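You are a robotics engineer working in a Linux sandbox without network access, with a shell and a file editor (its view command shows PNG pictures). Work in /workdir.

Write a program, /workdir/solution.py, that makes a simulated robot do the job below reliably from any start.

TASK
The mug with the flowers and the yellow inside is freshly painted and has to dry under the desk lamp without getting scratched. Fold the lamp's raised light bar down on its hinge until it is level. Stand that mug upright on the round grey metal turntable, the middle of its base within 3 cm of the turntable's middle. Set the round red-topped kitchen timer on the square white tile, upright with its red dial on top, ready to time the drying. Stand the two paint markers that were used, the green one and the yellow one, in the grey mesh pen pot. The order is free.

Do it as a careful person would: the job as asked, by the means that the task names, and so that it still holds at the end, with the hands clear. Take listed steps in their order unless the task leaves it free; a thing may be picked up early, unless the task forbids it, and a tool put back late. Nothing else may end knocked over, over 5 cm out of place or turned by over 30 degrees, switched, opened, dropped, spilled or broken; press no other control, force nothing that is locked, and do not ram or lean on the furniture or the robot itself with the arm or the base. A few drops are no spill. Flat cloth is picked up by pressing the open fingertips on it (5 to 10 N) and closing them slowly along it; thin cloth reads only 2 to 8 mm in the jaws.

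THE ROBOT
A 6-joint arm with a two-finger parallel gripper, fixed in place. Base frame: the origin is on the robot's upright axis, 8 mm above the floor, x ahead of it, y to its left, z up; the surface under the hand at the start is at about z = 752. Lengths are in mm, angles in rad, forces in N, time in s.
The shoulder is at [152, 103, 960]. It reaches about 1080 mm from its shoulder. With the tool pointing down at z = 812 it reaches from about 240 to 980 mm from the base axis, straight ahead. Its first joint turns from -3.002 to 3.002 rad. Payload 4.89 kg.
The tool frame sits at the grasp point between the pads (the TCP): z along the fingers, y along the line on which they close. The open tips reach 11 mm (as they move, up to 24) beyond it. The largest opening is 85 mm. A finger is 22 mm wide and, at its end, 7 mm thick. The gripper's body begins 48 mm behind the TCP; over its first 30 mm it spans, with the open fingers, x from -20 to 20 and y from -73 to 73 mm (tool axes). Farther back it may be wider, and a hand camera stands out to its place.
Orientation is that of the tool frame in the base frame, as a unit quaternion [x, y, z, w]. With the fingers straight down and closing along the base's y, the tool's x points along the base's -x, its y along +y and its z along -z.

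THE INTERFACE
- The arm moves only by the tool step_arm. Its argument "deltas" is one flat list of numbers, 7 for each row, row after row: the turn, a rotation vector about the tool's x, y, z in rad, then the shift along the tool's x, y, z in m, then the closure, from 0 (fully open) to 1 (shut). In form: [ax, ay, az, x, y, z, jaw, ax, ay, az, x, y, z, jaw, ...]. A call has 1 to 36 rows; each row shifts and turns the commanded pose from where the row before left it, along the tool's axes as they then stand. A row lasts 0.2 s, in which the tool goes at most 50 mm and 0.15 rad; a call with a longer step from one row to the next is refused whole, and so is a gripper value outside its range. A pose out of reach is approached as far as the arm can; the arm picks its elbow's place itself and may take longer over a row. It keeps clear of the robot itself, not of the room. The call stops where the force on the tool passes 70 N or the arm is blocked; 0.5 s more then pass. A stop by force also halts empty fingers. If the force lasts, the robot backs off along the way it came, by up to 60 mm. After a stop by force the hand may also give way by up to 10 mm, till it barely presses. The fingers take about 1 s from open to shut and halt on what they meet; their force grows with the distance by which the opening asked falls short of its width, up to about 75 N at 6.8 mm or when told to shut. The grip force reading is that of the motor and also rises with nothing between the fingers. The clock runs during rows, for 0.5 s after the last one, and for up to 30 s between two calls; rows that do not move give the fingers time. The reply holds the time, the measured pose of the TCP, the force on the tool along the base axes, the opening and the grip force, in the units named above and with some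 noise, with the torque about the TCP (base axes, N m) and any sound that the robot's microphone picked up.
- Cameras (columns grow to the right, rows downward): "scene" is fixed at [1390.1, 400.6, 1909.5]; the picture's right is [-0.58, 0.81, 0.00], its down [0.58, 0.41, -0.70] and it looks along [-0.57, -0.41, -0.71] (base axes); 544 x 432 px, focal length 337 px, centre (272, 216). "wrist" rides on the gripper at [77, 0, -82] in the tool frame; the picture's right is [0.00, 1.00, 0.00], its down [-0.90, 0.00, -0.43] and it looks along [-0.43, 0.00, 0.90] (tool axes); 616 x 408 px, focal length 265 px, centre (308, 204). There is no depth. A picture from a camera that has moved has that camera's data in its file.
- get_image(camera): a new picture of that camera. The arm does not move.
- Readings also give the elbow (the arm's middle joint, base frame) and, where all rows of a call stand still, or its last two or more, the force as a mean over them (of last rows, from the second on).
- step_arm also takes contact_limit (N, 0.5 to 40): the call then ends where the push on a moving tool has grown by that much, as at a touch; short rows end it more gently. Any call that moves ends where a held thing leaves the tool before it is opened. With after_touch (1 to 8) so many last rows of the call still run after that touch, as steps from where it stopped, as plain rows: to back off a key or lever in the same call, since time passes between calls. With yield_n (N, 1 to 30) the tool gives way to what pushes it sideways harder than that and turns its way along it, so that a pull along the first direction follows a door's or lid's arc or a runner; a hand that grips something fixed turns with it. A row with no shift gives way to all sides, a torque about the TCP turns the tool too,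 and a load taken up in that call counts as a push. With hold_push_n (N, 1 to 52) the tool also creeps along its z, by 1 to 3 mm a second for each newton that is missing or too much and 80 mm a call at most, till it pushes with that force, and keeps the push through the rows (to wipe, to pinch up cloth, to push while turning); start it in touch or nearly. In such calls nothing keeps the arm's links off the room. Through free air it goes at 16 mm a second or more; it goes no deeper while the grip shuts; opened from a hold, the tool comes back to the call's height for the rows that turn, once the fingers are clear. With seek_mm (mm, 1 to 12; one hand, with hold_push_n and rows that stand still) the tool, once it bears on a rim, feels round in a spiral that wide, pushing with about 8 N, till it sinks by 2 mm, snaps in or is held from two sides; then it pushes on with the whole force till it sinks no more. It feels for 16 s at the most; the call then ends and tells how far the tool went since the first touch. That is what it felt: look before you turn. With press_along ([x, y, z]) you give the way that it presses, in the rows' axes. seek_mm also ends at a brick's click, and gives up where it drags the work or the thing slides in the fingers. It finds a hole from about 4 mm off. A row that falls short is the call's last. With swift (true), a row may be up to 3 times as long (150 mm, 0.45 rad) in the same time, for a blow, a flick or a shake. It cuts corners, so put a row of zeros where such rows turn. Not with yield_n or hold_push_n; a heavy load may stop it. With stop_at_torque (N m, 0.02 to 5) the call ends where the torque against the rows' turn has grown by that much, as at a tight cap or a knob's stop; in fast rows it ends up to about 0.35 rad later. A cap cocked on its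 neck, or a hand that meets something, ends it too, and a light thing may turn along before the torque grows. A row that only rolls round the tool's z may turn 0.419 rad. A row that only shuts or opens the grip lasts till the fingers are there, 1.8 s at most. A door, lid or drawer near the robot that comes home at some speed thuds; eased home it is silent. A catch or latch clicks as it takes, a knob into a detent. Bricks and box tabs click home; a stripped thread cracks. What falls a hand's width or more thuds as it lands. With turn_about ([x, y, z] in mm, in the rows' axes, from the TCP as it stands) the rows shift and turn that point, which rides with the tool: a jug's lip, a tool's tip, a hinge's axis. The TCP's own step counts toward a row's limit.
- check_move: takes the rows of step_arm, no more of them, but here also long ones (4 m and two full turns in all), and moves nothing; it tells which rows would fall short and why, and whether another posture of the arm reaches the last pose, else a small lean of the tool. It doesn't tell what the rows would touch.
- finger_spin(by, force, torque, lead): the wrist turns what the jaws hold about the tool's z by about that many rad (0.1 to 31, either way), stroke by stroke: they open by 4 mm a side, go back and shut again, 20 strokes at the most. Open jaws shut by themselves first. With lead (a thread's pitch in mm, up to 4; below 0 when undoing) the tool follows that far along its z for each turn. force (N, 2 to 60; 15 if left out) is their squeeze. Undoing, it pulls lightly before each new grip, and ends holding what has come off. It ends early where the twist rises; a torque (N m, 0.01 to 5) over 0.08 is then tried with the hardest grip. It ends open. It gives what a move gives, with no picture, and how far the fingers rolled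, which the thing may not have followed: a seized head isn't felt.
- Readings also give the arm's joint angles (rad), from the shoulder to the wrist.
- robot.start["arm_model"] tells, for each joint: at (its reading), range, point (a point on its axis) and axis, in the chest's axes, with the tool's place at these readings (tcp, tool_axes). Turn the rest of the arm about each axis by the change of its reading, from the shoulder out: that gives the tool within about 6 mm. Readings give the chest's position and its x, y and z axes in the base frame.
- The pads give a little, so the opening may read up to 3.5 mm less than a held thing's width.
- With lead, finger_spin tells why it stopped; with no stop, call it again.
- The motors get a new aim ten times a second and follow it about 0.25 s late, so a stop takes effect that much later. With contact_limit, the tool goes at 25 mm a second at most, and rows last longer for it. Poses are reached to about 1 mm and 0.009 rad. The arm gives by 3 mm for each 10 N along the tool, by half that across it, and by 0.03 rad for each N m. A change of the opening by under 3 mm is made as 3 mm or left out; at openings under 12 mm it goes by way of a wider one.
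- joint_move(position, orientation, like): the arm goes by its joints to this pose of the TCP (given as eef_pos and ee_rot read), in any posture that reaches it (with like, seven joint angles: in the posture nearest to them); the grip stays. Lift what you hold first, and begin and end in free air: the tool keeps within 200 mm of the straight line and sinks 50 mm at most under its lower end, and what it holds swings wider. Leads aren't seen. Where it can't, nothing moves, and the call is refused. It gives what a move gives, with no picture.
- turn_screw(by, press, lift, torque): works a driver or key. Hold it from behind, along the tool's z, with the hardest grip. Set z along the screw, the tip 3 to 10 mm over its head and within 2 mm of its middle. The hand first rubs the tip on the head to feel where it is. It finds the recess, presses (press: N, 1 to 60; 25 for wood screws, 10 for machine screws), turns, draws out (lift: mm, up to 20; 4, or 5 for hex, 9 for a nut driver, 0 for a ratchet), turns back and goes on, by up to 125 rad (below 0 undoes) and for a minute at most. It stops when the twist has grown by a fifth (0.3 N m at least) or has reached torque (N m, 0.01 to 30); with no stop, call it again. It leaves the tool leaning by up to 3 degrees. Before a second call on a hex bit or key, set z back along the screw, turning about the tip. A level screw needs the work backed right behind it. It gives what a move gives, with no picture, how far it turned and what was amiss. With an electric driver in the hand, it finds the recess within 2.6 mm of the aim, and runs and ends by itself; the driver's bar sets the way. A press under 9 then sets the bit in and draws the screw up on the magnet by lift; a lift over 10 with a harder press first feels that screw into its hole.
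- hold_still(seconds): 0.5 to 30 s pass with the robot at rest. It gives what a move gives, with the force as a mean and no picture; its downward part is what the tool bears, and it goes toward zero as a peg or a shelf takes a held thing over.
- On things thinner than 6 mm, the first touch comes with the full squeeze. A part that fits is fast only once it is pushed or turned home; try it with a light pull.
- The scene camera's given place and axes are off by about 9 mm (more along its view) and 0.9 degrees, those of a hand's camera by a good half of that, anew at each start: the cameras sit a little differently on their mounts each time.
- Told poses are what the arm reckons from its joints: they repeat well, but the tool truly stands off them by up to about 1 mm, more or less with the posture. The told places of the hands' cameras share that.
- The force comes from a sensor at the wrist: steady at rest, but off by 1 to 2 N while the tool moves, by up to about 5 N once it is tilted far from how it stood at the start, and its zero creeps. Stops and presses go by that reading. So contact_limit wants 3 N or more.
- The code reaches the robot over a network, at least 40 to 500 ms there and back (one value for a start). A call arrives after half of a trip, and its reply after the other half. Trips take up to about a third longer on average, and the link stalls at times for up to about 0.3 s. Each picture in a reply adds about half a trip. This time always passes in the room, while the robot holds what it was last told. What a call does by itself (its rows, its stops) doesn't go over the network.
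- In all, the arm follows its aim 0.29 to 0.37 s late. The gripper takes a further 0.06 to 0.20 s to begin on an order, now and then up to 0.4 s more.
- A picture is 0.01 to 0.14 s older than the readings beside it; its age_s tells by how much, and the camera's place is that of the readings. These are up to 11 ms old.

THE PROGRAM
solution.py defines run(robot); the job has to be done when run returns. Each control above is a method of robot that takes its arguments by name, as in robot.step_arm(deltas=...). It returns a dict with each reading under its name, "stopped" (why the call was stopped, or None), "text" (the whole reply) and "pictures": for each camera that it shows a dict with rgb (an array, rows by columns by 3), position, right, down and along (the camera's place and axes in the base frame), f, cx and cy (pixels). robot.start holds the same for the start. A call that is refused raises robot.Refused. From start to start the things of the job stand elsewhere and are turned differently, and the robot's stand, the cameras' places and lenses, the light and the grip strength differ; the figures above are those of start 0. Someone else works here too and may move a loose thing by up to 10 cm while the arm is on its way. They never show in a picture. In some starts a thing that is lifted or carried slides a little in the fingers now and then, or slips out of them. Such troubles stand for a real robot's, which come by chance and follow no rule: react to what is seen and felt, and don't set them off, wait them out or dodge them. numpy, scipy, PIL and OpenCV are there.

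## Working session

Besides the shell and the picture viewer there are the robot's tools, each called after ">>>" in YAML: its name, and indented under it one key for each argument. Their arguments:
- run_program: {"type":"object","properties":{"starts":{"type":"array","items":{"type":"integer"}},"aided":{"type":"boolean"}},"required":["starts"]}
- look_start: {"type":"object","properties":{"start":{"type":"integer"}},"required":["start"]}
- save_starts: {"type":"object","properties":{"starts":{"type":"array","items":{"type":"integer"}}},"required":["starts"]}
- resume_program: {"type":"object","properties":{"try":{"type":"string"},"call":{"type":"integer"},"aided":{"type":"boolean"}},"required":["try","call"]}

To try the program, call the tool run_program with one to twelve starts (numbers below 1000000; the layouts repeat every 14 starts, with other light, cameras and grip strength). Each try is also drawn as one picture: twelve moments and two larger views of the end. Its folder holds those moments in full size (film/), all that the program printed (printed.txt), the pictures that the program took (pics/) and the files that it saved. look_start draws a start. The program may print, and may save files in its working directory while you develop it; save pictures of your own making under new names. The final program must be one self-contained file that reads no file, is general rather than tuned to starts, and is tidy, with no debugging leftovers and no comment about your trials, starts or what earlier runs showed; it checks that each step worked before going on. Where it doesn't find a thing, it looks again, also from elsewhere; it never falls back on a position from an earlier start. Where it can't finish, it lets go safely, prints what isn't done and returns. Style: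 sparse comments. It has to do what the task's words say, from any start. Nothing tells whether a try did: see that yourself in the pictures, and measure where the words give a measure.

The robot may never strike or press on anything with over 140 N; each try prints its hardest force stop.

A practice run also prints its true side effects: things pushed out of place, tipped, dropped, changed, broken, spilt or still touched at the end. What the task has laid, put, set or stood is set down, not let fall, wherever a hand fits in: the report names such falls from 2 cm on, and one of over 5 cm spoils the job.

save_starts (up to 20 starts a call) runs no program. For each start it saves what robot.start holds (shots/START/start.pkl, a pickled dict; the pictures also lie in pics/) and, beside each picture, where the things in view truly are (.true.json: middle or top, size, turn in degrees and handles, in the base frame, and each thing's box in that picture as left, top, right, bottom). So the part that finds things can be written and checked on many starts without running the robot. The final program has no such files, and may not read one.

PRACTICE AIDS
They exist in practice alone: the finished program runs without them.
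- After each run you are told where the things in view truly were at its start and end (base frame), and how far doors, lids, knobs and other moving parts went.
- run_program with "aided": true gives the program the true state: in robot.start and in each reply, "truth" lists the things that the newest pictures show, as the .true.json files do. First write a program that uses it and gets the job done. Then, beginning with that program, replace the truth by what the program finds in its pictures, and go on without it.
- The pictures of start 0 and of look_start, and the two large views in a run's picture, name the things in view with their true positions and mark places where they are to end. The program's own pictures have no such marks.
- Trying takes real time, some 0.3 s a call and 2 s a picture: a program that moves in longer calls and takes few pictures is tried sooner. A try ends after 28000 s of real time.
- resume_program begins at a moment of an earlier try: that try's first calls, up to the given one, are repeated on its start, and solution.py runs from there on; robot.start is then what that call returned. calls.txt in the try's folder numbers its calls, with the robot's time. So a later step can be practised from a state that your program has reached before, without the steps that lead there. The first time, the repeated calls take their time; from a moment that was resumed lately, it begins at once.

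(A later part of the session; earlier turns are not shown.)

```bash
cd /workdir && sed -n 490,1010p solution.py
```

```text
# ---------------------------------------------------------------- pictures

def ramp(x, low, high):
    return np.clip((x - low) / (high - low), 0, 1)


def balanced(rgb):
    """The picture without its colour cast and at a set brightness; its brighter half is mostly white or grey."""
    image = rgb.astype(np.float32) + 1
    pixels = image[::3, ::3].reshape(-1, 3)
    pixels = pixels[pixels.max(1) <= max(250, np.percentile(pixels.max(1), 10))]
    pixels = pixels[pixels.mean(1) >= np.percentile(pixels.mean(1), 60)]
    image /= np.median(pixels / pixels.mean(1, keepdims=True), axis=0)
    burnt_out = ramp(rgb.astype(np.float32), 245, 255)
    image += burnt_out * (image.max(2, keepdims=True) - image)
    return image * np.float32(220 / np.percentile(image[::3, ::3].mean(2), 80))


def colour_channels(rgb):
    """Soft 0..1 maps of the colours that matter."""
    image = balanced(rgb)
    hue, _, value = cv2.split(cv2.cvtColor(image / 255, cv2.COLOR_RGB2HSV))
    vivid = (image.max(2) - image.min(2)) / (image.max(2) + 15)

    def tint(centre, sure, none):
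        return ramp(np.abs((hue - centre + 180) % 360 - 180), none, sure) * vivid

    light = image.mean(2) / 255
    paper = cv2.blur(cv2.morphologyEx(light, cv2.MORPH_CLOSE, np.ones((11, 11), np.uint8)), (3, 3))
    return {"red": tint(2, 12, 20), "yellow": tint(50, 14, 24), "green": tint(125, 35, 55), "blue": tint(205, 25, 45),
            "warm": tint(25, 30, 45), "vivid": vivid, "shade": 1 - light, "dark": ramp(value, 0.62, 0.42),
            "lines": np.clip(paper - light, 0, 1)}


class View:
    """A picture with its camera's place; mount is the correction to the told place that a camera's views share."""

    def __init__(self, picture, mount, pose, hidden):
        self.rgb = np.asarray(picture["rgb"], np.uint8)
        self.mount = mount
        self.told_eye = np.array(picture["position"], float)
        self.told_axes = np.array([picture["right"], picture["down"], picture["along"]], float).T
        self.f, self.centre = float(picture["f"]), np.array([picture["cx"], picture["cy"]]) - 0.5
        self.channels = colour_channels(self.rgb)
        self.pose, self.hidden = pose, hidden
        self.remount()

    def camera(self, mount):
        return self.told_eye + self.told_axes @ mount[3:], self.told_axes @ turn(mount[:3])

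    def remount(self):
        """Takes over the newest correction and masks what the hand and its load hide."""
        self.eye, self.axes = self.camera(self.mount)
        covered = np.zeros(self.rgb.shape[:2], np.uint8)
        spheres = carried(self.hidden, self.pose[0][None], self.pose[1][None])[0]
        spots, depth = self.project(spheres[:, :3])
        for spot, d, radius in zip(spots, depth, spheres[:, 3]):
            if d > radius + 12:
                stretch = np.sqrt(1 + ((spot - self.centre) ** 2).sum() / self.f ** 2)
                cv2.circle(covered, tuple(int(x) for x in spot), int(self.f * (radius + 2.5) / d * stretch), 1, -1)
        near = cv2.dilate(covered, np.ones((31, 31), np.uint8)) > 0
        parts, _ = ndimage.label((near & (self.rgb.max(2) < 75)) | (covered > 0))
        covered = np.isin(parts, np.unique(parts[covered > 0])).astype(np.uint8)
        self.free = 1.0 - cv2.dilate(covered, np.ones((5, 5), np.uint8)).astype(np.float32)

    def project(self, X):
        local = (X - self.eye) @ self.axes
        return self.centre + self.f * local[..., :2] / np.maximum(local[..., 2:], 1e-3), local[..., 2]

    def read(self, image, spots):
        flat = np.clip(spots.reshape(-1, 2), -10, 5000).astype(np.float32)
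        flat = np.pad(flat, ((0, -len(flat) % 512), (0, 0))).reshape(-1, 512, 2)
        values = cv2.remap(image, flat, None, cv2.INTER_LINEAR, borderValue=0)
        return values.ravel()[:spots.size // 2].reshape(spots.shape[:-1])

    def sample(self, channel, X):
        """The channel at these points, and whether each is in plain view."""
        spots, depth = self.project(X)
        return self.read(self.channels[channel], spots), (self.read(self.free, spots) > 0.99) & (depth > 20)


def calibrate(views):
    """Finds how the camera truly sits on the hand, from features matched between the views."""
    sift, matcher = cv2.SIFT_create(contrastThreshold=0.02, enable_precise_upscale=True), cv2.BFMatcher()
    features = []
    for view in views:
        mask = cv2.erode((view.free > 0).astype(np.uint8), np.ones((9, 9), np.uint8))
        keys, looks = sift.detectAndCompute(cv2.cvtColor(view.rgb, cv2.COLOR_RGB2GRAY), mask)
        rays = np.array([[*(np.array(key.pt) - view.centre) / view.f, 1.0] for key in keys])
        features.append((rays, np.array([key.size for key in keys]), looks))
    pairs = []
    for i, j in itertools.combinations(range(len(views)), 2):
        if min(len(features[i][0]), len(features[j][0])) < 10 or np.linalg.norm(views[i].eye - views[j].eye) < 30:
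            continue
        good = [(a.queryIdx, a.trainIdx) for a, b in matcher.knnMatch(features[i][2], features[j][2], k=2)
                if a.distance < 0.75 * b.distance]
        if len(good) >= 6:
            a, b = np.array(good).T
            sharp = 1 / np.hypot(1, np.maximum(features[i][1][a], features[j][1][b]) / 5)
            pairs.append((i, j, features[i][0][a], features[j][0][b], sharp))
    if len(pairs) < 4:
        return False

    def misses(mount):
        cameras = [view.camera(mount) for view in views]
        out = []
        for i, j, a, b, sharp in pairs:
            a, b = unit(a) @ cameras[i][1].T, unit(b) @ cameras[j][1].T
            base = unit(cameras[j][0] - cameras[i][0])
            na, nb = np.cross(base, a), np.cross(base, b)
            out.append(views[i].f * sharp * (na * b).sum(1) / np.sqrt((na ** 2).sum(1) + (nb ** 2).sum(1) + 1e-6))
        return np.concatenate(out)

    spread = np.array([0.008] * 3 + [4.0] * 3)
    mount = np.zeros(6)
    for scale in (3.0, 1.0, 0.4):
        keep = np.abs(misses(mount)) < 5 * scale
        mount = least_squares(lambda m: np.r_[misses(m)[keep], 0.3 * m / spread], mount, loss="cauchy",
                              f_scale=scale, x_scale=spread).x
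    if (np.abs(misses(mount)) < 0.6).sum() < 80 or np.abs(mount / spread).max() > 5:
        return False
    views[0].mount[:] = mount
    for view in views:
        view.remount()
    return True


# ---------------------------------------------------------------- finding things
# A thing's place is (x, y, z of its foot, yaw). A search over flattened views finds it roughly;
# fitting its outline to the edges in the pictures makes that exact.


def patch(x0, x1, y0, y1, both_sides=False):
    points = np.mgrid[x0:x1 + 0.1:1.0, y0:y1 + 0.1:1.0].reshape(2, -1).T
    return np.vstack([points, points * [1, -1]]) if both_sides else points


def ring(inner, outer):
    points = patch(-outer, outer, -outer, outer)
    radius = np.hypot(*points.T)
    return points[(radius >= inner) & (radius <= outer)]


def circle_edge(radius):
    normals = heading(np.linspace(0, 2 * np.pi, 360, endpoint=False))[:, :2]
    return np.c_[normals * radius, normals]


def sides_edge(x0, x1, y):
    points = patch(x0, x1, y, y, True)
    return np.c_[points, np.tile([0.0, 1.0], (len(points), 1))]


def square_edge(a, b):
    return np.vstack([sides_edge(4 - a, a - 4, b), sides_edge(4 - b, b - 4, a)[:, [1, 0, 3, 2]]])


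def drum_outline(low, high):
    """The silhouette of an upright drum between two circles (radius, z): points, tangents and outward normals."""
    def outline(eye):
        out = heading(np.linspace(0, 2 * np.pi, 48, endpoint=False))
        facing = (out @ eye - high[0]) * (high[1] - low[1]) + (eye[2] - high[1]) * (low[0] - high[0]) > 0
        X = np.where(facing[:, None], out * low[0] + UP * low[1], out * high[0] + UP * high[1])
        return X, np.cross(UP, out), out
    return outline


def slab_outline(a, b, low, high):
    def outline(eye):
        sides = []
        for out, half, length in zip(heading(np.arange(4) * np.pi / 2), (a, b, a, b), (b, a, b, a)):
            along = np.cross(UP, out)
            middle = out * half + UP * (low if out @ eye > half else high)
            X = middle + np.outer(np.linspace(-0.8, 0.8, 12) * length, along)
            sides.append((X, np.tile(along, (12, 1)), np.tile(out, (12, 1))))
        return tuple(np.vstack(part) for part in zip(*sides))
    return outline


def beam_outline(a, b, side, half_side, half_other):
    """The two silhouette edges of a straight bar of oblong section."""
    a, b, side = (np.asarray(v, float) for v in (a, b, side))
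    along = unit(b - a)
    other = np.cross(along, side)
    corners = np.array([side * i * half_side + other * j * half_other for i in (-1, 1) for j in (-1, 1)])

    def outline(eye):
        ray = a - eye - along * ((a - eye) @ along)
        across = unit(np.cross(along, ray))
        spread = (corners @ across) / ((corners + ray) @ unit(ray))
        line = np.linspace(a, b, 24)
        X = np.vstack([line + corners[spread.argmax()], line + corners[spread.argmin()]])
        return X, np.tile(along, (48, 1)), np.repeat([across, -across], 24, 0)
    return outline


def pen_outline(eye):
    """The sides of a lying marker's coloured barrel, and those of its ends that are not hidden."""
    along, middle = np.array([1.0, 0, 0]), UP * PEN_R
    across = unit(np.cross(along, eye - middle))
    line = np.linspace(middle + along * (PEN_COLLAR + 4), middle + along * (PEN_FOOT - 6), 16)
    X = [line + across * PEN_R, line - across * PEN_R]
    T, N = [np.tile(along, (32, 1))], [np.repeat([across, -across], 16, 0)]
    crown = np.cross(across, along)
    for x, way in ((PEN_COLLAR, -1), (PEN_FOOT - 1, 1)):
        if way * (x - eye[0]) > 1.2 * np.hypot(eye[1], eye[2]):
            continue
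        lift = PEN_R * 0.9 * (-0.8 if way > 0 and eye[0] > x else 1)
        X.append(middle + along * x + crown * lift + np.outer(np.linspace(-2.5, 2.5, 5), across))
        T.append(np.tile(across, (5, 1)))
        N.append(np.tile(along * way, (5, 1)))
    return np.vstack(X), np.vstack(T), np.vstack(N)


@dataclass
class Cue:
    """A channel's mean over some points at some height; it counts in full from about this level on."""
    weight: float
    channel: str
    level: float
    height: float
    points: np.ndarray


@dataclass
class Look:
    """What a thing looks like: cues for the search, and an outline for the fit with its channel and contrast.

    A thing with a flip looks much the same when turned round and shifted by that much.
    """
    cues: list
    outline: object
    channel: str
    contrast: float
    turns: bool = False
    flip: float = 0.0

    @property
    def parts(self):
        return [(standing, self.outline, self.channel, self.contrast)]


def pen_look(colour, level):
    return Look([Cue(0.8, colour, level, 8, patch(PEN_COLLAR + 3, PEN_FOOT - 3, -3, 3)),
                 Cue(0.15, colour, level / 2, 8, patch(PEN_TOP + 1, PEN_TOP + 3, -3, 3)),
                 Cue(0.2, "edge", 0.5, 7, sides_edge(PEN_TOP + 6, PEN_COLLAR - 4, PEN_R)),
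                 Cue(0.15, colour, level, 8, patch(PEN_FOOT - 14, PEN_FOOT - 3, -3, 3)),
                 Cue(-1.0, "vivid", 0.3, 8, patch(PEN_COLLAR, PEN_FOOT, 11, 16, True)),
                 Cue(-0.5, "vivid", 0.4, 8, patch(PEN_TOP + 10, PEN_COLLAR - 6, -4, 4)),
                 Cue(-0.3, colour, level, 8, patch(PEN_FOOT + 6, PEN_FOOT + 16, -3, 3))],
                pen_outline, colour, 0.1, True, PEN_COLLAR + PEN_FOOT)


LOOKS = {
    "turntable": Look([Cue(1.1, "edge", 0.7, WHEEL_H, circle_edge(WHEEL_R)),
                       Cue(0.2, "vivid", 0.3, WHEEL_H, ring(0, 12)),
                       Cue(-1.0, "vivid", 0.4, WHEEL_H, ring(30, 85))],
                      drum_outline((WHEEL_R, WHEEL_H - 2), (WHEEL_R, WHEEL_H - 1)), "any", 0.025),
    "pot": Look([Cue(1.1, "edge", 1.0, POT_H - 1, circle_edge(POT_R)),
                 Cue(0.35, "edge", 0.5, POT_FLOOR, circle_edge(POT_R - 3)),
                 Cue(0.7, "shade", 1.0, POT_H, ring(35, 39)),
                 Cue(-0.7, "shade", 1.0, POT_H, ring(45, 50)),
                 Cue(-1.0, "vivid", 0.8, POT_H, ring(0, 38))],
                drum_outline((POT_R - 1, 1), (POT_R, POT_H - 2)), "shade", 0.03),
    "tile": Look([Cue(0.8, "edge", 0.8, TILE_H, square_edge(TILE_HALF, TILE_HALF)),
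                  Cue(0.25, "warm", 0.07, TILE_H, patch(-43, 14, 30, 43)),
                  Cue(0.2, "blue", 0.1, TILE_H, patch(22, 28, 30, 43)),
                  Cue(0.1, "lines", 0.15, TILE_H, patch(35, 42, 30, 43)),
                  Cue(-1.0, "vivid", 0.25, TILE_H, patch(-45, 45, -45, 12))],
                 slab_outline(TILE_HALF, TILE_HALF, TILE_H, TILE_H), "light", 0.02, True),
    "timer": Look([Cue(1.2, "red", 0.5, 57, ring(0, 25)),
                   Cue(-1.0, "red", 0.3, 55, ring(38, 46))],
                  drum_outline((TIMER_R, 49.5), (TIMER_R - 1, 55.5)), "red", 0.15),
    "mug": Look([Cue(1.25, "yellow", 0.6, MUG_H, ring(24, 38)),
                 Cue(-1.0, "yellow", 0.4, MUG_H, ring(47, 56))],
                drum_outline((MUG_R, MUG_H - 2), (MUG_R - 0.5, MUG_H - 0.5)), "yellow", 0.15),
    "green marker": pen_look("green", 0.17),
    "yellow marker": pen_look("yellow", 0.45),
    "lamp": Look([Cue(0.6, "edge", 0.7, LAMP_BASE[2], square_edge(*LAMP_BASE[:2])),
                  Cue(0.8, "dark", 1.0, LAMP_BASE[2], patch(-48, 48, -72, 72)),
                  Cue(-0.4, "dark", 1.0, LAMP_BASE[2], patch(-4, 4, 40, 60)),
                  Cue(-0.6, "dark", 1.0, 0, patch(70, 90, -80, 80)),
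                  Cue(-0.5, "vivid", 1.0, LAMP_BASE[2], patch(-48, 48, -72, 72))],
                 slab_outline(*LAMP_BASE[:2], 3.6, LAMP_BASE[2] - 0.5), "shade", 0.08, True, 0.1),
    "sponge": Look([Cue(1.1, "green", 0.25, SPONGE[2], patch(-40, 40, -27, 27))],
                   slab_outline(*SPONGE[:2], SPONGE[2] - 6, SPONGE[2]), "green", 0.08, True),
}
GOOD_MATCH, SURE_MATCH = 0.74, 0.9


def flatten(views, channel, z, xs, ys):
    """The views' mean of a channel on the level plane z, and where any of them sees that plane.

    The channel "edge" is complex: the brightness slope's direction, doubled so that its sign drops out.
    """
    X = np.dstack([*np.meshgrid(xs, ys), np.full((len(ys), len(xs)), z)])
    total, weight = np.zeros(X.shape[:2]), np.zeros(X.shape[:2])
    for view in views:
        spots, depth = view.project(X)
        seen = (view.read(view.free, spots) > 0.99) & (depth > 20)
        if not seen.any():
            continue
        blur = max(0.35 * (xs[1] - xs[0]) * view.f / max(np.median(depth[seen]), 100), 0.3)
        image = view.channels["shade" if channel == "edge" else channel]
        values = view.read(cv2.GaussianBlur(image, (0, 0), blur), spots)
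        if channel == "edge":
            smooth = cv2.GaussianBlur(values, (0, 0), 0.6)
            slope = (cv2.Sobel(smooth, cv2.CV_32F, 1, 0) + 1j * cv2.Sobel(smooth, cv2.CV_32F, 0, 1)) / 8
            values = slope ** 2 / (np.abs(slope) ** 2 + 0.012 ** 2)
            seen = ndimage.binary_erosion(seen, iterations=2)
        near = seen * (300 / np.linalg.norm(X - view.eye, axis=2)) ** 3
        total, weight = total + values * near, weight + near
    return total / np.maximum(weight, 1e-6), (weight > 0).astype(np.float32)


def stencil(points, yaw, cell, values=1.0):
    spots = points[:, :2] @ turn(UP * yaw)[:2, :2].T / cell
    half = int(np.abs(spots).max()) + 2
    size, corner = 2 * half + 1, np.floor(spots).astype(int)
    kernel = np.zeros(size * size)
    for dx, dy in itertools.product((0, 1), repeat=2):
        share = np.prod(1 - np.abs(spots - corner - (dx, dy)), axis=1) * values / len(points)
        kernel += np.bincount((corner[:, 1] + dy + half) * size + corner[:, 0] + dx + half, share, size * size)
    return kernel.reshape(size, size).astype(np.float32)


def scan(look, views, table, centre, span, cell, yaws, count):
    """The best few matches (score, place) on a grid of this cell size."""
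    xs, ys = (c + np.arange(-(span + 100) // cell, (span + 100) // cell + 1) * cell for c in centre[:2])
    X, Y = np.meshgrid(xs, ys)
    inside = (np.hypot(X - centre[0], Y - centre[1]) <= span) & (np.hypot(X, Y) < 1200) & (X > 180)
    maps = {(channel, height): flatten(views, channel, table + height, xs, ys)
            for channel, height in {(cue.channel, cue.height) for cue in look.cues}}

    def match(image, cue, yaw, values=1.0):
        kernel = stencil(cue.points, yaw, cell, values)
        return cv2.filter2D(image.astype(np.float32), -1, kernel, borderType=cv2.BORDER_CONSTANT)

    best, best_yaw = np.full(X.shape, -1.0), np.zeros(X.shape)
    for yaw in yaws:
        main = look.cues[0]
        score, cover = 0.0, match(maps[main.channel, main.height][1], main, yaw)
        for cue in look.cues:
            image = maps[cue.channel, cue.height][0]
            if cue.channel == "edge":
                double = 2 * (np.arctan2(cue.points[:, 3], cue.points[:, 2]) + yaw)
                mean = match(image.real, cue, yaw, np.cos(double)) + match(image.imag, cue, yaw, np.sin(double))
            else:
                mean = match(image, cue, yaw)
            score += cue.weight * np.tanh(mean / np.maximum(cover, 0.7) / cue.level)
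        score = np.where(inside & (cover > 0.4), score, -1.0)
        best_yaw[score > best] = yaw
        best = np.maximum(best, score)
    matches = []
    for _ in range(count):
        at = np.unravel_index(best.argmax(), best.shape)
        if best[at] > 0:
            matches.append((float(best[at]), np.array([X[at], Y[at], table, wrap(best_yaw[at])])))
        best[np.hypot(X - X[at], Y - Y[at]) < 40] = -1
    return matches


def search(look, views, table, centre, span):
    """The best few matches (score, place) within span of centre."""
    yaws = np.arange(48 if look.turns else 1) * 2 * np.pi / 48
    matches = []
    for _, place in scan(look, views, table, centre, span, 5.0, yaws, 3):
        near = place[3] + np.array([-0.06, 0.0, 0.06] if look.turns else [0.0])
        matches += scan(look, views, table, place, 10, 2.5, near, 1)
        if look.flip:
            other = place[:3] + heading(place[3]) * look.flip
            matches += scan(look, views, table, other, 10, 2.5, near + np.pi, 1)
    return matches


def standing(place):
    return place[:3], turn(UP * place[3])


def edge_points(view, X, T, N, channel, contrast, reach):
    """For outline points: which are in view, which meet an edge within reach (mm), where, and the edge's normal."""
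    spots, depth = view.project(X)
    normal = unit((view.project(X + T)[0] - spots)[:, ::-1] * [1, -1] + 1e-9)
    normal *= np.where(((view.project(X + N)[0] - spots) * normal).sum(1) < 0, -1, 1)[:, None]
    pixels = float(np.clip(reach * view.f / max(np.median(depth), 30), 2.0, 30))
    steps = np.arange(-np.ceil(pixels) - 1.5, np.ceil(pixels) + 1.6, 0.5)
    lines = spots[:, None] + steps[None, :, None] * normal[:, None]
    seen = (view.read(view.free, lines).min(1) > 0.99) & (depth > 20)
    profile = view.read(view.channels["shade" if channel in ("any", "light") else channel], lines)
    drop = profile[:, :-4] - profile[:, 4:]
    drop = {"any": np.abs(drop), "light": -drop}.get(channel, drop)
    steps = steps[2:-2]
    peak = 1 + (drop * np.exp(-0.5 * (steps / pixels) ** 2))[:, 1:-1].argmax(1)
    before, top, after = (drop[np.arange(len(X)), peak + i] for i in (-1, 0, 1))
    nudge = np.clip(0.25 * (after - before) / np.maximum(2 * top - before - after, 1e-4), -0.5, 0.5)
    return seen, seen & (top > contrast), spots + (steps[peak] + nudge)[:, None] * normal, normal


def fit(parts, views, start, spread, reaches=(7.0, 4.0, 2.5)):
    """Moves a place so that its outlines lie on edges; returns it and the share of the outline that does.

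    parts are (frame, outline, channel, contrast), frame giving origin and axes for a place.
    """
    place = start = np.array(start, float)
    spread = np.array(spread, float)
    for reach in reaches:
        found, visible = [], 0
        for view, (frame, outline, channel, contrast) in itertools.product(views, parts):
            origin, axes = frame(place)
            X, T, N = outline((view.eye - origin) @ axes)
            placed = origin + X @ axes.T, T @ axes.T, N @ axes.T
            seen, met, spots, normal = edge_points(view, *placed, channel, contrast, reach)
            visible += seen.sum()
            if met.any():
                found.append((view, frame, X[met], spots[met], normal[met]))
        if sum(len(item[2]) for item in found) < 12:
            return place, 0.0

        def misses(p):
            at = {frame: frame(p) for frame, *_ in parts}
            return np.concatenate([((view.project(at[frame][0] + X @ at[frame][1].T)[0] - spots) * normal).sum(1)
                                   for view, frame, X, spots, normal in found])

        place = least_squares(lambda p: np.r_[misses(p), (p - start) / spread], place, loss="soft_l1",
                              f_scale=0.5, x_scale=spread).x
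    return place, float((np.abs(misses(place)) < 1.5).sum() / visible)


def agreement(name, view, place):
    """The share of the thing's outline in view that lies on edges, if the thing is at this place."""
    fitted, share = fit(LOOKS[name].parts, [view], place, (3, 3, 1.5, 0.01), (5.0, 2.5))
    return share if apart(fitted, place) < 5 else 0.0


def align(view, places):
    """Finds how the fixed camera truly stands, from things whose places are known; tells whether it could."""
    points, spots = [], []
    for name, place in places.items():
        top = UP * LOOKS[name].cues[0].height
        matches = search(LOOKS[name], [view], place[2], place, 70)
        score, seen = max(matches, key=lambda match: match[0], default=(0, None))
        if score > GOOD_MATCH:
            points.append(place[:3] + top)
            spots.append(view.project(seen[:3] + top)[0])
    if len(points) < 4:
        return False

    def misses(mount):
        view.eye, view.axes = view.camera(mount)
        return view.project(np.array(points))[0] - spots

    spread = np.array([0.015] * 3 + [10.0] * 3)
    view.mount[:] = least_squares(lambda m: np.r_[misses(m).ravel(), 0.5 * m / spread], np.zeros(6), loss="soft_l1",
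                                  f_scale=0.5, x_scale=spread).x
    return (np.abs(misses(view.mount)).max(1) < 1.5).sum() >= 4


def colour_along(views, channel, X, level):
    """How strongly each view shows the channel on each line of points (the last but one axis of X)."""
    shares = []
    for view in views:
        values, seen = view.sample(channel, X)
        shares.append((np.tanh(values / level) * seen).sum(-1) / np.maximum(seen.sum(-1), X.shape[-2] / 2))
    return np.array(shares)


def flowers(place, views):
    """How much paint the wall of a mug at this place shows."""
    paint = [0.0]
    for view in views:
        if apart(view.eye, place) > 0.3 * (view.eye[2] - place[2]) + MUG_R:
            out = heading(bearing(view.eye - place[:3]) + np.linspace(-0.9, 0.9, 15))
            wall = place[:3] + out[:, None] * MUG_R + np.outer(np.linspace(25, 65, 9), UP)
            paint.append(colour_along([view], "vivid", wall.reshape(-1, 3), 0.5)[0])
    return max(paint)


def handle_bearing(place, views):
    """The way that the mug's yellow handle points; where no view shows it, it is behind the mug."""
    angles = np.linspace(-np.pi, np.pi, 72, endpoint=False)
    X = place[:3] + heading(angles)[:, None] * np.linspace(52, 70, 6)[:, None] + UP * (MUG_H - 14)
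    yellow = colour_along(views, "yellow", X, 0.5)
    narrow = (yellow - np.maximum(np.roll(yellow, 3, 1), np.roll(yellow, -3, 1))).clip(0).sum(0)
    return angles[narrow.argmax()] if narrow.max() > 0.25 else bearing(place[:3] - views[-1].eye)


def marker_in_pot(name, pot, views):
    """The marker as a rod that stands in the pot, or None; it has to show in two of the views."""
    grid = np.mgrid[-32:33:4.0, -32:33:4.0, 0:1].reshape(3, -1).T
    grid = grid[np.linalg.norm(grid, axis=1) <= POT_R - PEN_R - 1] + pot[:3]
    feet = np.repeat(grid, len(grid), 0) + UP * POT_FLOOR
    ways = unit(np.tile(grid, (len(grid), 1)) + UP * POT_H - feet)
    look, length, barrel = LOOKS[name], PEN_FOOT - PEN_TOP, np.linspace(8, PEN_FOOT - PEN_COLLAR - 3, 12)
    shares = [colour_along(views, look.channel, feet[:, None] + ways[:, None] * along[:, None], look.cues[0].level)
              for along in (barrel, length - barrel)]
    score = np.maximum(*(np.sqrt(np.sort(share, 0)[-2:].prod(0)) for share in shares))
    best = score.argmax()
    return Rod(feet[best], feet[best] + ways[best] * length, PEN_R + 2) if score[best] > 0.35 else None


def bar_frame(lamp):
    """The hinge and the bar's axes, for a lamp's place with the bar's angle as its fifth number."""
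    return lamp[:3] + UP * POLE_H, turn(UP * lamp[3]) @ turn([0, -lamp[4], 0])


BAR_PART = (bar_frame, beam_outline([40, 0, 0.7], [300, 0, 0.7], [0, 1, 0], 14.5, 4.7), "shade", 0.06)
LAMP_PARTS = [*LOOKS["lamp"].parts, BAR_PART,
              (standing, beam_outline([0, 0, 70], [0, 0, 340], [1, 0, 0], 7.4, 11.9), "shade", 0.03)]


def fit_lamp(place, views):
    """The lamp's place with the bar's angle, or None."""
    angles = np.radians(np.arange(-10.0, 90.0, 1.0))
    ways = np.outer(np.cos(angles), heading(place[3])) + np.outer(np.sin(angles), UP)
    X = place[:3] + UP * POLE_H + ways[:, None] * np.linspace(60, 300, 25)[:, None]
    dark = colour_along(views, "dark", X, 1.0).sum(0)
    ridge = ndimage.gaussian_filter1d(dark - ndimage.grey_opening(dark, 21), 1.0)
    guess = np.r_[place[:4], angles[ridge.argmax()]]
    lamp, _ = fit(LAMP_PARTS, views, guess, (10, 10, 0.3, 0.03, 0.1), (12, 7, 4, 2.5))
```

```bash
cd /workdir && sed -n 1010,1530p solution.py
```

```text
    lamp, _ = fit(LAMP_PARTS, views, guess, (10, 10, 0.3, 0.03, 0.1), (12, 7, 4, 2.5))
    _, share = fit([BAR_PART], views, lamp, (0.01, 0.01, 0.01, 1e-5, 1e-5), (2.5,))
    return lamp if share > 0.5 else None


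# ---------------------------------------------------------------- the desk

# A sweep over the space in front of the robot: the camera's place above the desk, its aim on the desk, its yaw.
SURVEY = [((400, -60, 560), (640, -230), -0.6), ((430, -140, 450), (520, -120), -1.5),
          ((580, -40, 450), (740, -120), 0.2), ((430, 120, 480), (560, 40), 1.2),
          ((640, 160, 480), (820, 160), -0.9), ((700, 360, 440), (860, 400), 1.7),
          ((640, 330, 500), (840, 330), 0.4)]
WHOLE_DESK = (700.0, 50.0), 750.0
OVER_THE_DESK = np.array([1000.0, 50.0])
PALE = ("tile", "turntable")


class Desk:
    """Where the things are, kept up to date from the cameras."""

    def __init__(self, robot, arm):
        self.robot, self.arm = robot, arm
        self.mounts = {"wrist": np.zeros(6), "scene": np.zeros(6)}
        self.calibrated = self.aligned = False
        self.table = TABLE_GUESS
        self.places, self.potted = {}, {}
        self.bar = None
        self.first = {camera: self.view(robot.start, camera) for camera in self.mounts}

    def view(self, reply, camera):
        return View(reply["pictures"][camera], self.mounts[camera], self.arm.pose, self.arm.hand())

    def snap(self, camera="wrist"):
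        return self.view(self.robot.get_image(camera=camera), camera)

    def second_look(self, name):
        """The fixed camera's picture, if any, for a pale thing that the wrist camera may show burnt out."""
        return [self.snap("scene")] if name in PALE and self.aligned else []

    def shapes(self, name):
        place = self.places[name]
        foot, ahead = place[:3], heading(place[3])
        if name in MARKERS:
            return [Rod(foot + UP * PEN_R + ahead * PEN_TOP, foot + UP * PEN_R + ahead * PEN_FOOT, PEN_R)]
        if name == "mug":
            grip = foot + ahead * (MUG_HANDLE - 10) + UP * (MUG_H - 16)
            return [Drum(foot + UP * MUG_H, MUG_R, MUG_WALL),
                    Rod(grip - ahead * 25, grip, 11), Rod(grip, grip - UP * 60, 11)]
        if name == "lamp":
            hinge = foot + UP * POLE_H
            angles = np.linspace(0, 1.3, 10) if self.bar is None else [self.bar]
            bars = [Rod(hinge, hinge + BAR_LENGTH * (ahead * np.cos(a) + UP * np.sin(a)), 22) for a in angles]
            return [Block(foot, place[3], np.add(LAMP_BASE, 2)), Block(foot, place[3], (12, 65, 28)),
                    Rod(foot, hinge, 18), *bars]
        return [{"timer": Drum(foot + UP * TIMER_H, TIMER_R), "turntable": Drum(foot + UP * WHEEL_H, WHEEL_R),
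                 "pot": Drum(foot + UP * POT_H, POT_R, 3.0), "sponge": Block(foot, place[3], SPONGE),
                 "tile": Block(foot, place[3], (TILE_HALF, TILE_HALF, TILE_H))}[name]]

    def obstacles(self, *but):
        things = [shape for name in self.places if name not in but for shape in self.shapes(name)]
        return [Plane(UP * (self.table - 30 * ("table" in but)), UP), *things, *self.potted.values()]

    def inner_spots(self):
        """Spots between the things, which are sure to be over the desk."""
        pairs = itertools.combinations(self.places.values(), 2)
        return [a + (b - a) * share for a, b in pairs for share in (0.25, 0.5, 0.75)]

    def ground(self, name, place):
        """The height of what a thing at this place stands on."""
        if name in ("mug", "timer", *MARKERS):
            for support, height in (("turntable", WHEEL_H), ("tile", TILE_H)):
                if support in self.places and self.shapes(support)[0].distance(at_height(place, self.table)) < 0:
                    return self.table + height
        return self.table

    def laden(self, name):
        loads = [self.places[load] for load in ("mug", "timer") if load in self.places]
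        return name in PALE and name in self.places and any(apart(load, self.places[name]) < 50 for load in loads)

    def locate(self, name, views, centre, span, doubt=0.03, needed=GOOD_MATCH):
        """The thing's place within span of centre, or None; doubt is how far its height may be off."""
        look, wheel, laden = LOOKS[name], self.places.get("turntable"), self.laden(name)
        if laden:  # only its edge shows beside the load
            look, span = replace(look, cues=[replace(look.cues[0], weight=1.8)]), 30.0
        matches = search(look, views, self.table, centre, span)
        if wheel is not None and self.ground(name, wheel) > self.table and apart(wheel, centre) < span + WHEEL_R:
            matches += search(look, views, self.table + WHEEL_H, wheel, WHEEL_R)
        matches = [(score, place) for score, place in matches if abs(self.ground(name, place) - place[2]) < 10]
        matches = [(score + (2 * flowers(place, views) if name == "mug" else 0), place)
                   for score, place in matches if score > needed]
        for _, place in sorted(matches, key=lambda match: -match[0]):
            place[2] = self.ground(name, place)
            place, share = fit(look.parts, views, place, (10, 10, doubt, 0.1 if look.turns else 1e-4))
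            if share > (0.7 if laden else 0.45):
                if name == "mug":
                    place[3] = handle_bearing(place, views)
                return place
        return None

    def still_there(self, name, view):
        return agreement(name, view, self.places[name]) > 0.6

    def confirm(self, name):
        """Whether a new picture shows the thing where it was."""
        return (self.still_there(name, self.snap())
                or any(self.still_there(name, view) for view in self.second_look(name)))

    def survey(self, offset=(0, 0, 0)):
        """Looks over the whole desk for everything that has no place yet."""
        views = [] if self.calibrated else [self.first["wrist"]]
        for eye, aim, yaw in SURVEY:
            pose = looking(np.add(eye, offset) + UP * self.table, at_height(aim, self.table), yaw)
            with suppress(Trouble):
                if self.arm.clearances([pose], self.obstacles(), self.arm.hand()).min() > 30:
                    self.arm.travel(pose, self.obstacles())
                    views.append(self.snap())
        self.calibrated = self.calibrated or calibrate(views)
        if not self.places:
            for names in (("timer", "mug"), ("timer", "mug", "turntable", *MARKERS)):
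                found = [self.locate(name, views, *WHOLE_DESK, doubt=15) for name in names]
                heights = [place[2] for place in found if place is not None and abs(place[2] - self.table) < 35]
                self.table = float(np.median(heights or [self.table]))
        for name in LOOKS:
            self.discover(name, views)
        self.aligned = self.aligned or align(self.first["scene"], self.places)
        for name in PALE:
            if name not in self.places:
                self.discover(name, self.second_look(name))

    def discover(self, name, views):
        if name not in self.places and name not in self.potted:
            place = self.locate(name, views, *WHOLE_DESK)
            if place is not None:
                self.places[name] = place

    def look_at(self, name, distance, side=None):
        target = self.places[name][:3] + UP * LOOKS[name].cues[0].height
        self.arm.travel(self.arm.viewpoint(target, distance, self.obstacles(), side), self.obstacles())
        return self.snap()

    def review(self, view, wanted, span=140.0):
        """Notes what this picture shows to have moved; tells whether it shows the wanted thing."""
        for name, old in self.places.items():
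            distance = np.linalg.norm(view.eye - old[:3])
            if name != wanted and distance < 480 and not self.still_there(name, view):
                new = self.locate(name, [view], old, span, needed=SURE_MATCH)
                if new is not None and apart(new, old) > 3 + 0.02 * distance and agreement(name, view, new) > 0.7:
                    self.places[name] = new
        return (self.track(wanted, view, span)
                or any(self.track(wanted, other, span) for other in self.second_look(wanted)))

    def track(self, name, view, span):
        unmoved = self.still_there(name, view)
        new = self.locate(name, [view], self.places[name], 40.0 if unmoved else span)
        if new is not None and agreement(name, view, new) > agreement(name, view, self.places[name]) - 0.15:
            self.places[name] = new
        return unmoved or new is not None

    def find(self, name):
        """Looks for the thing from close by, then from farther off and other sides, then over the whole desk."""
        close = {"lamp": (380, 0.0), "turntable": (290, None)}.get(name, (240, None))
        for offset in ((0, 0, 0), (-50, 60, -60), None):
            for distance, side, span in ((*close, 140), (430, None, 300), (340, 0.6, 250), (340, -0.6, 250)):
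                with suppress(NoWay):
                    if name in self.places:
                        view = self.look_at(name, distance, side)
                        if self.review(view, name, span):
                            return view
            if offset is not None:
                self.places.pop(name, None)
                self.survey(offset)
        raise Missing(f"the {name} is not to be seen")

    def find_potted(self):
        """Looks into the pot from three sides and notes which markers stand in it."""
        self.find("pot")
        views = [self.look_at("pot", 230, side) for side in (1.2, 0.0, -1.2)]
        rods = {name: marker_in_pot(name, self.places["pot"], views) for name in MARKERS}
        self.potted = {name: rod for name, rod in rods.items() if rod is not None}
        for name in self.potted:
            self.places.pop(name, None)

    def find_lamp(self):
        """Measures the hinge and the bar's angle from above the lamp's base and from two places beside the bar."""
        views = [self.find("lamp")]
        place = self.places["lamp"]
        hinge, ahead, across = place[:3] + UP * POLE_H, heading(place[3]), lamp_axis(place)
        for along, out, up in ((30, 350, 130), (220, 360, 290), (120, 300, 200), (-40, 400, 260)):
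            eye, target = hinge + ahead * along - across * out + UP * up, hinge + ahead * 90 + UP * 60
            pose = looking(eye, target, bearing(target - eye))
            with suppress(NoWay):
                if self.arm.clearances([pose], self.obstacles(), self.arm.hand()).min() > 30:
                    self.arm.travel(pose, self.obstacles())
                    views.append(self.snap())
            lamp = fit_lamp(place, views) if len(views) > 2 else None
            if lamp is not None:
                self.places["lamp"], self.bar = lamp[:4], lamp[4]
                return lamp
        raise Trouble("the lamp's bar is not to be seen")


def lamp_axis(place):
    """The hinge's axis, pointing away from the robot."""
    axis = heading(place[3] + np.pi / 2)
    return axis * np.sign(axis[:2] @ place[:2])


# ---------------------------------------------------------------- the job

# The opening to ask for, and the least and the most that it reads with the thing in the fingers.
HOLDS = {"timer": (55.0, 58.0, 66.0), "mug": (0.0, 3.0, 14.0), **dict.fromkeys(MARKERS, (0.0, 10.0, 16.0))}


def same_place(name, a, b):
    return apart(a, b) < 5 and (name not in MARKERS or abs(wrap(a[3] - b[3])) < 0.08)


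def corner(width):
    """The fingertip's corner on the camera's side, in the tool frame; it is the lowest when the tool leans."""
    return np.array([11.0, 0.0, tip_reach(width)])


def from_above(cost, width, pose, depth):
    """A grasp with the fingers this deep beside the thing; it is lifted so far that it cannot slide onto the desk."""
    ready, above, leave = (moved(pose, UP * rise) for rise in (max(70, depth + 35), depth + 7, max(30, depth + 10)))
    return Move(cost, width, ready, above, pose, leave)


def timer_grasps(place):
    for swing in np.arange(-1.8, 1.81, 0.15):
        pose = place[:3] + UP * (12 + tip_reach(2 * TIMER_R)), tool_frame(bearing(place) + swing)
        yield from_above(3 * abs(swing), OPEN, pose, TIMER_H - 12)


def mug_grasps(place):
    """A pinch on the rim that spares the paint: deep on the bare wall beside the handle, else above the flowers."""
    tilts, depths = (0.3, 0.42, 0.55, 0.7, 0.85), (36, 30, 24, 18)
    for side, off, tilt, depth in itertools.product((1, -1), np.arange(0.7, np.pi, 0.2), tilts, depths):
        out = place[3] + side * off
        yaw = out - side * np.pi / 2
        swing = wrap(yaw - bearing(place))
        if abs(swing) < 1.3 and (off < 0.8 or depth < 20):
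            R = tool_frame(yaw, tilt)
            pinch = place[:3] + heading(out) * (MUG_R - MUG_WALL / 2) + UP * (MUG_H - depth)
            pinch += heading(yaw) * (4 + depth / 2 * np.tan(tilt) - 11 / np.cos(tilt))
            yield from_above(abs(swing) + tilt + 0.3 * (36 - depth), 33.0, (pinch - R @ corner(MUG_WALL), R), depth)


def marker_grasps(place):
    """A grip near one end; the tool leans toward the end that is to go down, by choice not the cap's."""
    insets, tilts = (20, 30, 40), (0.62, 0.72, 0.48, 0.33, 0.2)
    for end, inset, tilt, width in itertools.product((1, -1), insets, tilts, (34.0, 26.0)):
        if inset < 14 + 42 * tilt:  # else the hand would meet the pot's rim
            R = tool_frame(place[3] + (end < 0) * np.pi, tilt)
            spot = place[:3] + heading(place[3]) * (PEN_TOP + inset if end > 0 else PEN_FOOT - inset)
            cost = 11 * (end < 0) + 0.2 * (inset - 20) + 8 * abs(tilt - 0.62) + 0.2 * (34 - width)
            yield from_above(cost, width, (spot - R @ corner(width), R), 2 * PEN_R)


@dataclass
class Hold:
    """What the fingers hold and how wide they read; the move that took it, the pose as measured and its place then."""
    name: str
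    width: float
    move: Move
    grasp: tuple
    place: np.ndarray

    @property
    def lift(self):
        return self.move.leave[0] - self.move.pose[0]

    def load(self, body, spots):
        """body are the thing's spheres in its own frame."""
        p, R = self.grasp
        X = body[:, :3] @ turn(UP * self.place[3]).T + self.place[:3] - p
        return Load(np.c_[X @ R, body[:, 3]], np.c_[(X - self.lift + UP * 25) @ R, body[:, 3]], spots)


def stand_moves(hold, spot, peek):
    """Ways to stand the held thing on the spot; peek shifts the last look along the tool's x."""
    (p, R), lift = hold.grasp, hold.lift
    ahead = wrap(bearing(spot) - bearing(-R[:, 0]))
    for swing in np.arange(-1.8, 1.81, 0.15):
        Q = turn(UP * (ahead + swing))
        pose = spot + Q @ (p - hold.place[:3]), Q @ R
        ready = moved(pose, lift + peek * heading(bearing(pose[1][:, 0])))
        cost = 2 * abs(swing) + abs(ahead + swing)
        yield Move(cost, hold.move.width, ready, moved(pose, lift), pose, moved(pose, UP * 75))


def pot_moves(hold, pot):
    """Ways to stand the held marker in the pot, leaning toward the rim; to one side leaves room for the next."""
    (p, Q), along = hold.grasp, heading(hold.place[3])
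    way = np.sign(along @ Q[:, 2])
    end = (hold.place[:3] + UP * PEN_R + along * (PEN_FOOT if way > 0 else PEN_TOP) - p) @ Q
    inward = bearing(OVER_THE_DESK - pot[:2])
    for swing, aside, out in itertools.product(np.arange(-2.4, 2.41, 0.3), (1.2, -1.2, 0.6, -0.6, 0.0), (12, 22)):
        yaw = inward + swing
        lean = -heading(yaw + aside)
        R = turn(np.cross(UP, lean) * (24 - out) / POT_H) @ tool_frame(yaw, -np.arccos(way * along @ Q[:, 2]))
        pose = pot[:3] + UP * POT_FLOOR + lean * out - R @ end, R
        above = moved(pose, UP * (POT_H + 34))
        cost = 2 * (1.2 - abs(aside)) + 0.1 * (out - 12) + 2 * abs(swing)
        yield Move(cost, 24.0, moved(above, heading(yaw) * 115), above, pose, moved(pose, -R[:, 2] * 85))


class Job:
    def __init__(self, robot):
        self.arm = Arm(robot)
        self.desk = Desk(robot, self.arm)
        self.hold = None

    def check_hold(self):
        _, least, most = HOLDS[self.hold.name]
        if not least < self.arm.width < most or abs(self.arm.width - self.hold.width) > 2.5:
            raise Trouble(f"the {self.hold.name} is not firmly in the fingers")

    def approach(self, name, moves, but, enough):
        """Goes to where the best move begins, until a last picture from there shows that nothing has moved."""
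        arm, desk, hidden = self.arm, self.desk, False
        for _ in range(6):
            before = dict(desk.places)
            move = arm.begin(arm.ranked(moves(before[name]), desk.obstacles(*but), enough), desk.obstacles())
            if self.hold:
                self.check_hold()
            if not desk.review(desk.snap(), name) and not hidden:
                desk.find(name)
                hidden = same_place(name, before[name], desk.places[name])
            elif all(same_place(other, before[other], desk.places[other]) for other in before):
                desk.places[name] = before[name]
                return move
        raise Trouble(f"the {name} does not stay where it is")

    def come_down(self, name, pose):
        """Lowers the fingers round the thing; beside a marker they feel for the desk, whose offset is returned."""
        touch = self.arm.lower(pose, 4.0, beyond=9.0 if name in MARKERS else 0.0)
        if (touch is None or touch > 6) if name in MARKERS else touch is not None:
            raise Trouble(f"the fingers did not come down beside the {name}")
        if name in MARKERS:
            self.arm.shift(UP * 2.2)
        return touch or 0.0

    def pick(self, name, grasps, body):
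        """Takes the thing and lifts it; body are its spheres in its own frame."""
        arm, desk = self.arm, self.desk
        but = ("table",) if name == "mug" else ("table", name)
        for last in (False, True):
            desk.find(name)
            move = self.approach(name, grasps, but, {"mug": 6, "timer": 25}.get(name, 12))
            arm.go(move.above, speed=70.0)
            if last or desk.confirm(name):
                touch = self.come_down(name, move.pose)
                if last or desk.confirm(name):
                    break
            arm.go(move.ready, speed=70.0)
        place = desk.places[name] + [0, 0, touch, 0]
        arm.grip(HOLDS[name][0])
        self.hold = Hold(name, arm.width, move, arm.pose, place)
        del desk.places[name]
        self.check_hold()
        arm.load = self.hold.load(body, desk.inner_spots())
        arm.go(move.leave, speed=70.0)
        self.check_hold()
        return self.hold

    def put(self, support, moves, enough, force):
        """Sets the held thing down by touch, lets go and draws the hand off; returns its new origin and axes."""
        arm, hold = self.arm, self.hold
        for last in (False, False, True):
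            move = self.approach(support, moves, ("table",) if support == "pot" else ("table", support), enough)
            arm.go(move.above, speed=100.0)
            self.check_hold()
            touch = arm.lower(move.pose, force, beyond=6.0, careful=14.0)
            self.check_hold()
            if touch is not None and touch < max(25, hold.lift[2] - 10) and (last or self.rests_on(support, touch)):
                p, Q = arm.pose[0], arm.pose[1] @ hold.grasp[1].T
                self.let_go(move.width)
                arm.go(moved(move.leave, UP * touch), speed=70.0)
                return p + Q @ (hold.place[:3] - hold.grasp[0]), Q @ turn(UP * hold.place[3])
            arm.go(move.above, speed=70.0)
        raise Trouble(f"the {hold.name} did not come to stand on the {support}")

    def rests_on(self, support, touch):
        """Whether the touch was on the support; the hand hides the pot, whose floor is known by its height."""
        return touch > -0.85 * POT_FLOOR if support == "pot" else self.desk.confirm(support)

    def let_go(self, width):
        self.arm.grip(width)
        self.hold = self.arm.load = None

    def put_back(self):
        """Lowers the held thing where it was taken from, or else right here."""
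        arm, hold = self.arm, self.hold
        with suppress(Trouble):
            if apart(arm.pose[0], hold.grasp[0]) > 10:
                arm.travel(moved(hold.move.leave, UP * 20), self.desk.obstacles())
            if arm.lower(hold.grasp, 4.0, careful=18.0) is not None:
                return
        if arm.bears:
            arm.lower((at_height(arm.pose[0], self.desk.table), arm.aim[1]), 4.0)

    def recover(self):
        """After a failed step: sets down what is still held, opens the hand and lifts it clear."""
        arm, desk, hold = self.arm, self.desk, self.hold
        if hold:
            if arm.bears:
                with suppress(Trouble):
                    self.put_back()
            self.let_go(hold.move.width)
            desk.places[hold.name] = hold.place + [*(arm.pose[0] - hold.grasp[0])[:2], 0, 0]
        arm.shift(UP * np.clip(desk.table + 250 - arm.pose[0][2], 0, 100), speed=70.0)

    def stand(self, name, grasps, body, support, height, peek):
        self.desk.find(support)
        hold = self.pick(name, grasps, body)
        foot, axes = self.put(support, lambda place: stand_moves(hold, place[:3] + UP * height, peek), 25, 4.5)
        self.desk.places[name] = np.r_[foot, bearing(axes[:, 0])]

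    def stands_on(self, name, support, tolerance):
        """Whether pictures show the thing upright within this distance of the support's middle."""
        desk, places = self.desk, self.desk.places
        if name not in places or support not in places or apart(places[name], places[support]) > 100:
            return False
        if not desk.review(desk.find(name), support):
            desk.find(support)
        return apart(places[name], places[support]) < tolerance

    def set_timer(self):
        self.stand("timer", timer_grasps, drum_spheres(TIMER_R, TIMER_H), "tile", TILE_H, -50)

    def set_mug(self):
        body = np.vstack([drum_spheres(MUG_R, MUG_H), beads([62, 0, 35], [62, 0, 68], 22)])
        self.stand("mug", mug_grasps, body, "turntable", WHEEL_H, 40)

    def pot_marker(self, name):
        body = beads([PEN_TOP + PEN_R, 0, PEN_R], [PEN_FOOT - PEN_R, 0, PEN_R], PEN_R)
        self.desk.find("pot")
        hold = self.pick(name, marker_grasps, body)
        origin, axes = self.put("pot", partial(pot_moves, hold), 8, 3.5)
        self.desk.potted[name] = Rod(*(origin + axes @ [x, 0, PEN_R] for x in (PEN_TOP, PEN_FOOT)), 2 * PEN_R)

    def in_pot(self, *names):
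        if any(name in self.desk.potted or name not in self.desk.places for name in names):
            self.desk.find_potted()
        return all(name in self.desk.potted for name in names)

    def fold_lamp(self):
        """Clamps the bar and leads it round its hinge, so that the light lamp is neither pushed nor tipped."""
        arm, desk = self.arm, self.desk
        lamp = np.r_[desk.places["lamp"], desk.bar]
        across = lamp_axis(lamp)

        def clamp(angle, place=lamp):
            hinge, axes = bar_frame(np.r_[place[:4], angle])
            return hinge + axes[:, 0] * 180 - across * 8, np.c_[-axes[:, 0], np.cross(axes[:, 0], across), across]

        arc = [clamp(angle) for angle in np.linspace(lamp[4], 0.0, 2 + int(abs(lamp[4]) / 0.035))]
        if arm.clearances(arc, desk.obstacles("lamp"), hand_spheres(40), 0.03).min() < 10:
            raise Trouble("the lamp's bar is out of reach")
        arm.grip(45)
        arm.travel(moved(arc[0], -across * 90), desk.obstacles())
        seen, share = fit([BAR_PART], [desk.snap()], lamp, (3, 3, 0.3, 0.01, 0.01), (6.0, 3.0))
        off = (clamp(seen[4], seen)[0] - arc[0][0]) @ arc[0][1]
        if share < 0.5 or abs(off[1]) > 5 or abs(off[2]) > 25:
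            raise Trouble("the lamp's bar is not where it was")
        try:
            if arm.feel(arc[0], 3.0, 25.0):
                raise Trouble("the fingers met the lamp's bar")
            arm.grip(0)
            if not 7 < arm.width < 16:
                raise Trouble("the fingers missed the lamp's bar")
            stopped = arm.follow(arc[1:], 40.0, trust=0.0)
            if stopped:
                raise Trouble(f"the bar did not follow ({stopped})")
            arm.follow([clamp(-0.012)], 10.0, trust=0.0, contact_limit=8.0)
        finally:
            arm.grip(45)
            arm.shift(-across * 90, speed=80.0)

    def lamp_level(self):
        return abs(self.desk.find_lamp()[4]) < np.radians(2.5)

    def achieve(self, done, act):
        """Acts until the pictures show the step done; tells whether they do."""
        for attempts_left in range(5, -1, -1):
            try:
                if done():
                    return True
                if attempts_left:
                    act()
            except Trouble as trouble:
                print(f"Trouble: {trouble}.")
                with suppress(Trouble):
                    self.recover()
                if isinstance(trouble, Missing):
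                    break
        return False

    def run(self):
        steps = {
            "the timer on the tile": (lambda: self.stands_on("timer", "tile", 15), self.set_timer),
            "the mug on the turntable": (lambda: self.stands_on("mug", "turntable", 22), self.set_mug),
            **{f"the {name} in the pen pot": (partial(self.in_pot, name), partial(self.pot_marker, name))
               for name in MARKERS},
            "the lamp's bar level": (self.lamp_level, self.fold_lamp),
        }
        self.desk.survey()
        with suppress(Trouble):
            self.desk.find_lamp()
        for _ in range(2):  # the second round checks that everything still holds
            undone = [goal for goal, step in steps.items() if not self.achieve(*step)]
        with suppress(Trouble):
            self.arm.grip(OPEN)
            self.arm.travel(self.desk.first["wrist"].pose, self.desk.obstacles())
        print(f"Not done: {', '.join(undone)}." if undone else "Done.")


def run(robot):
    Job(robot).run()
```

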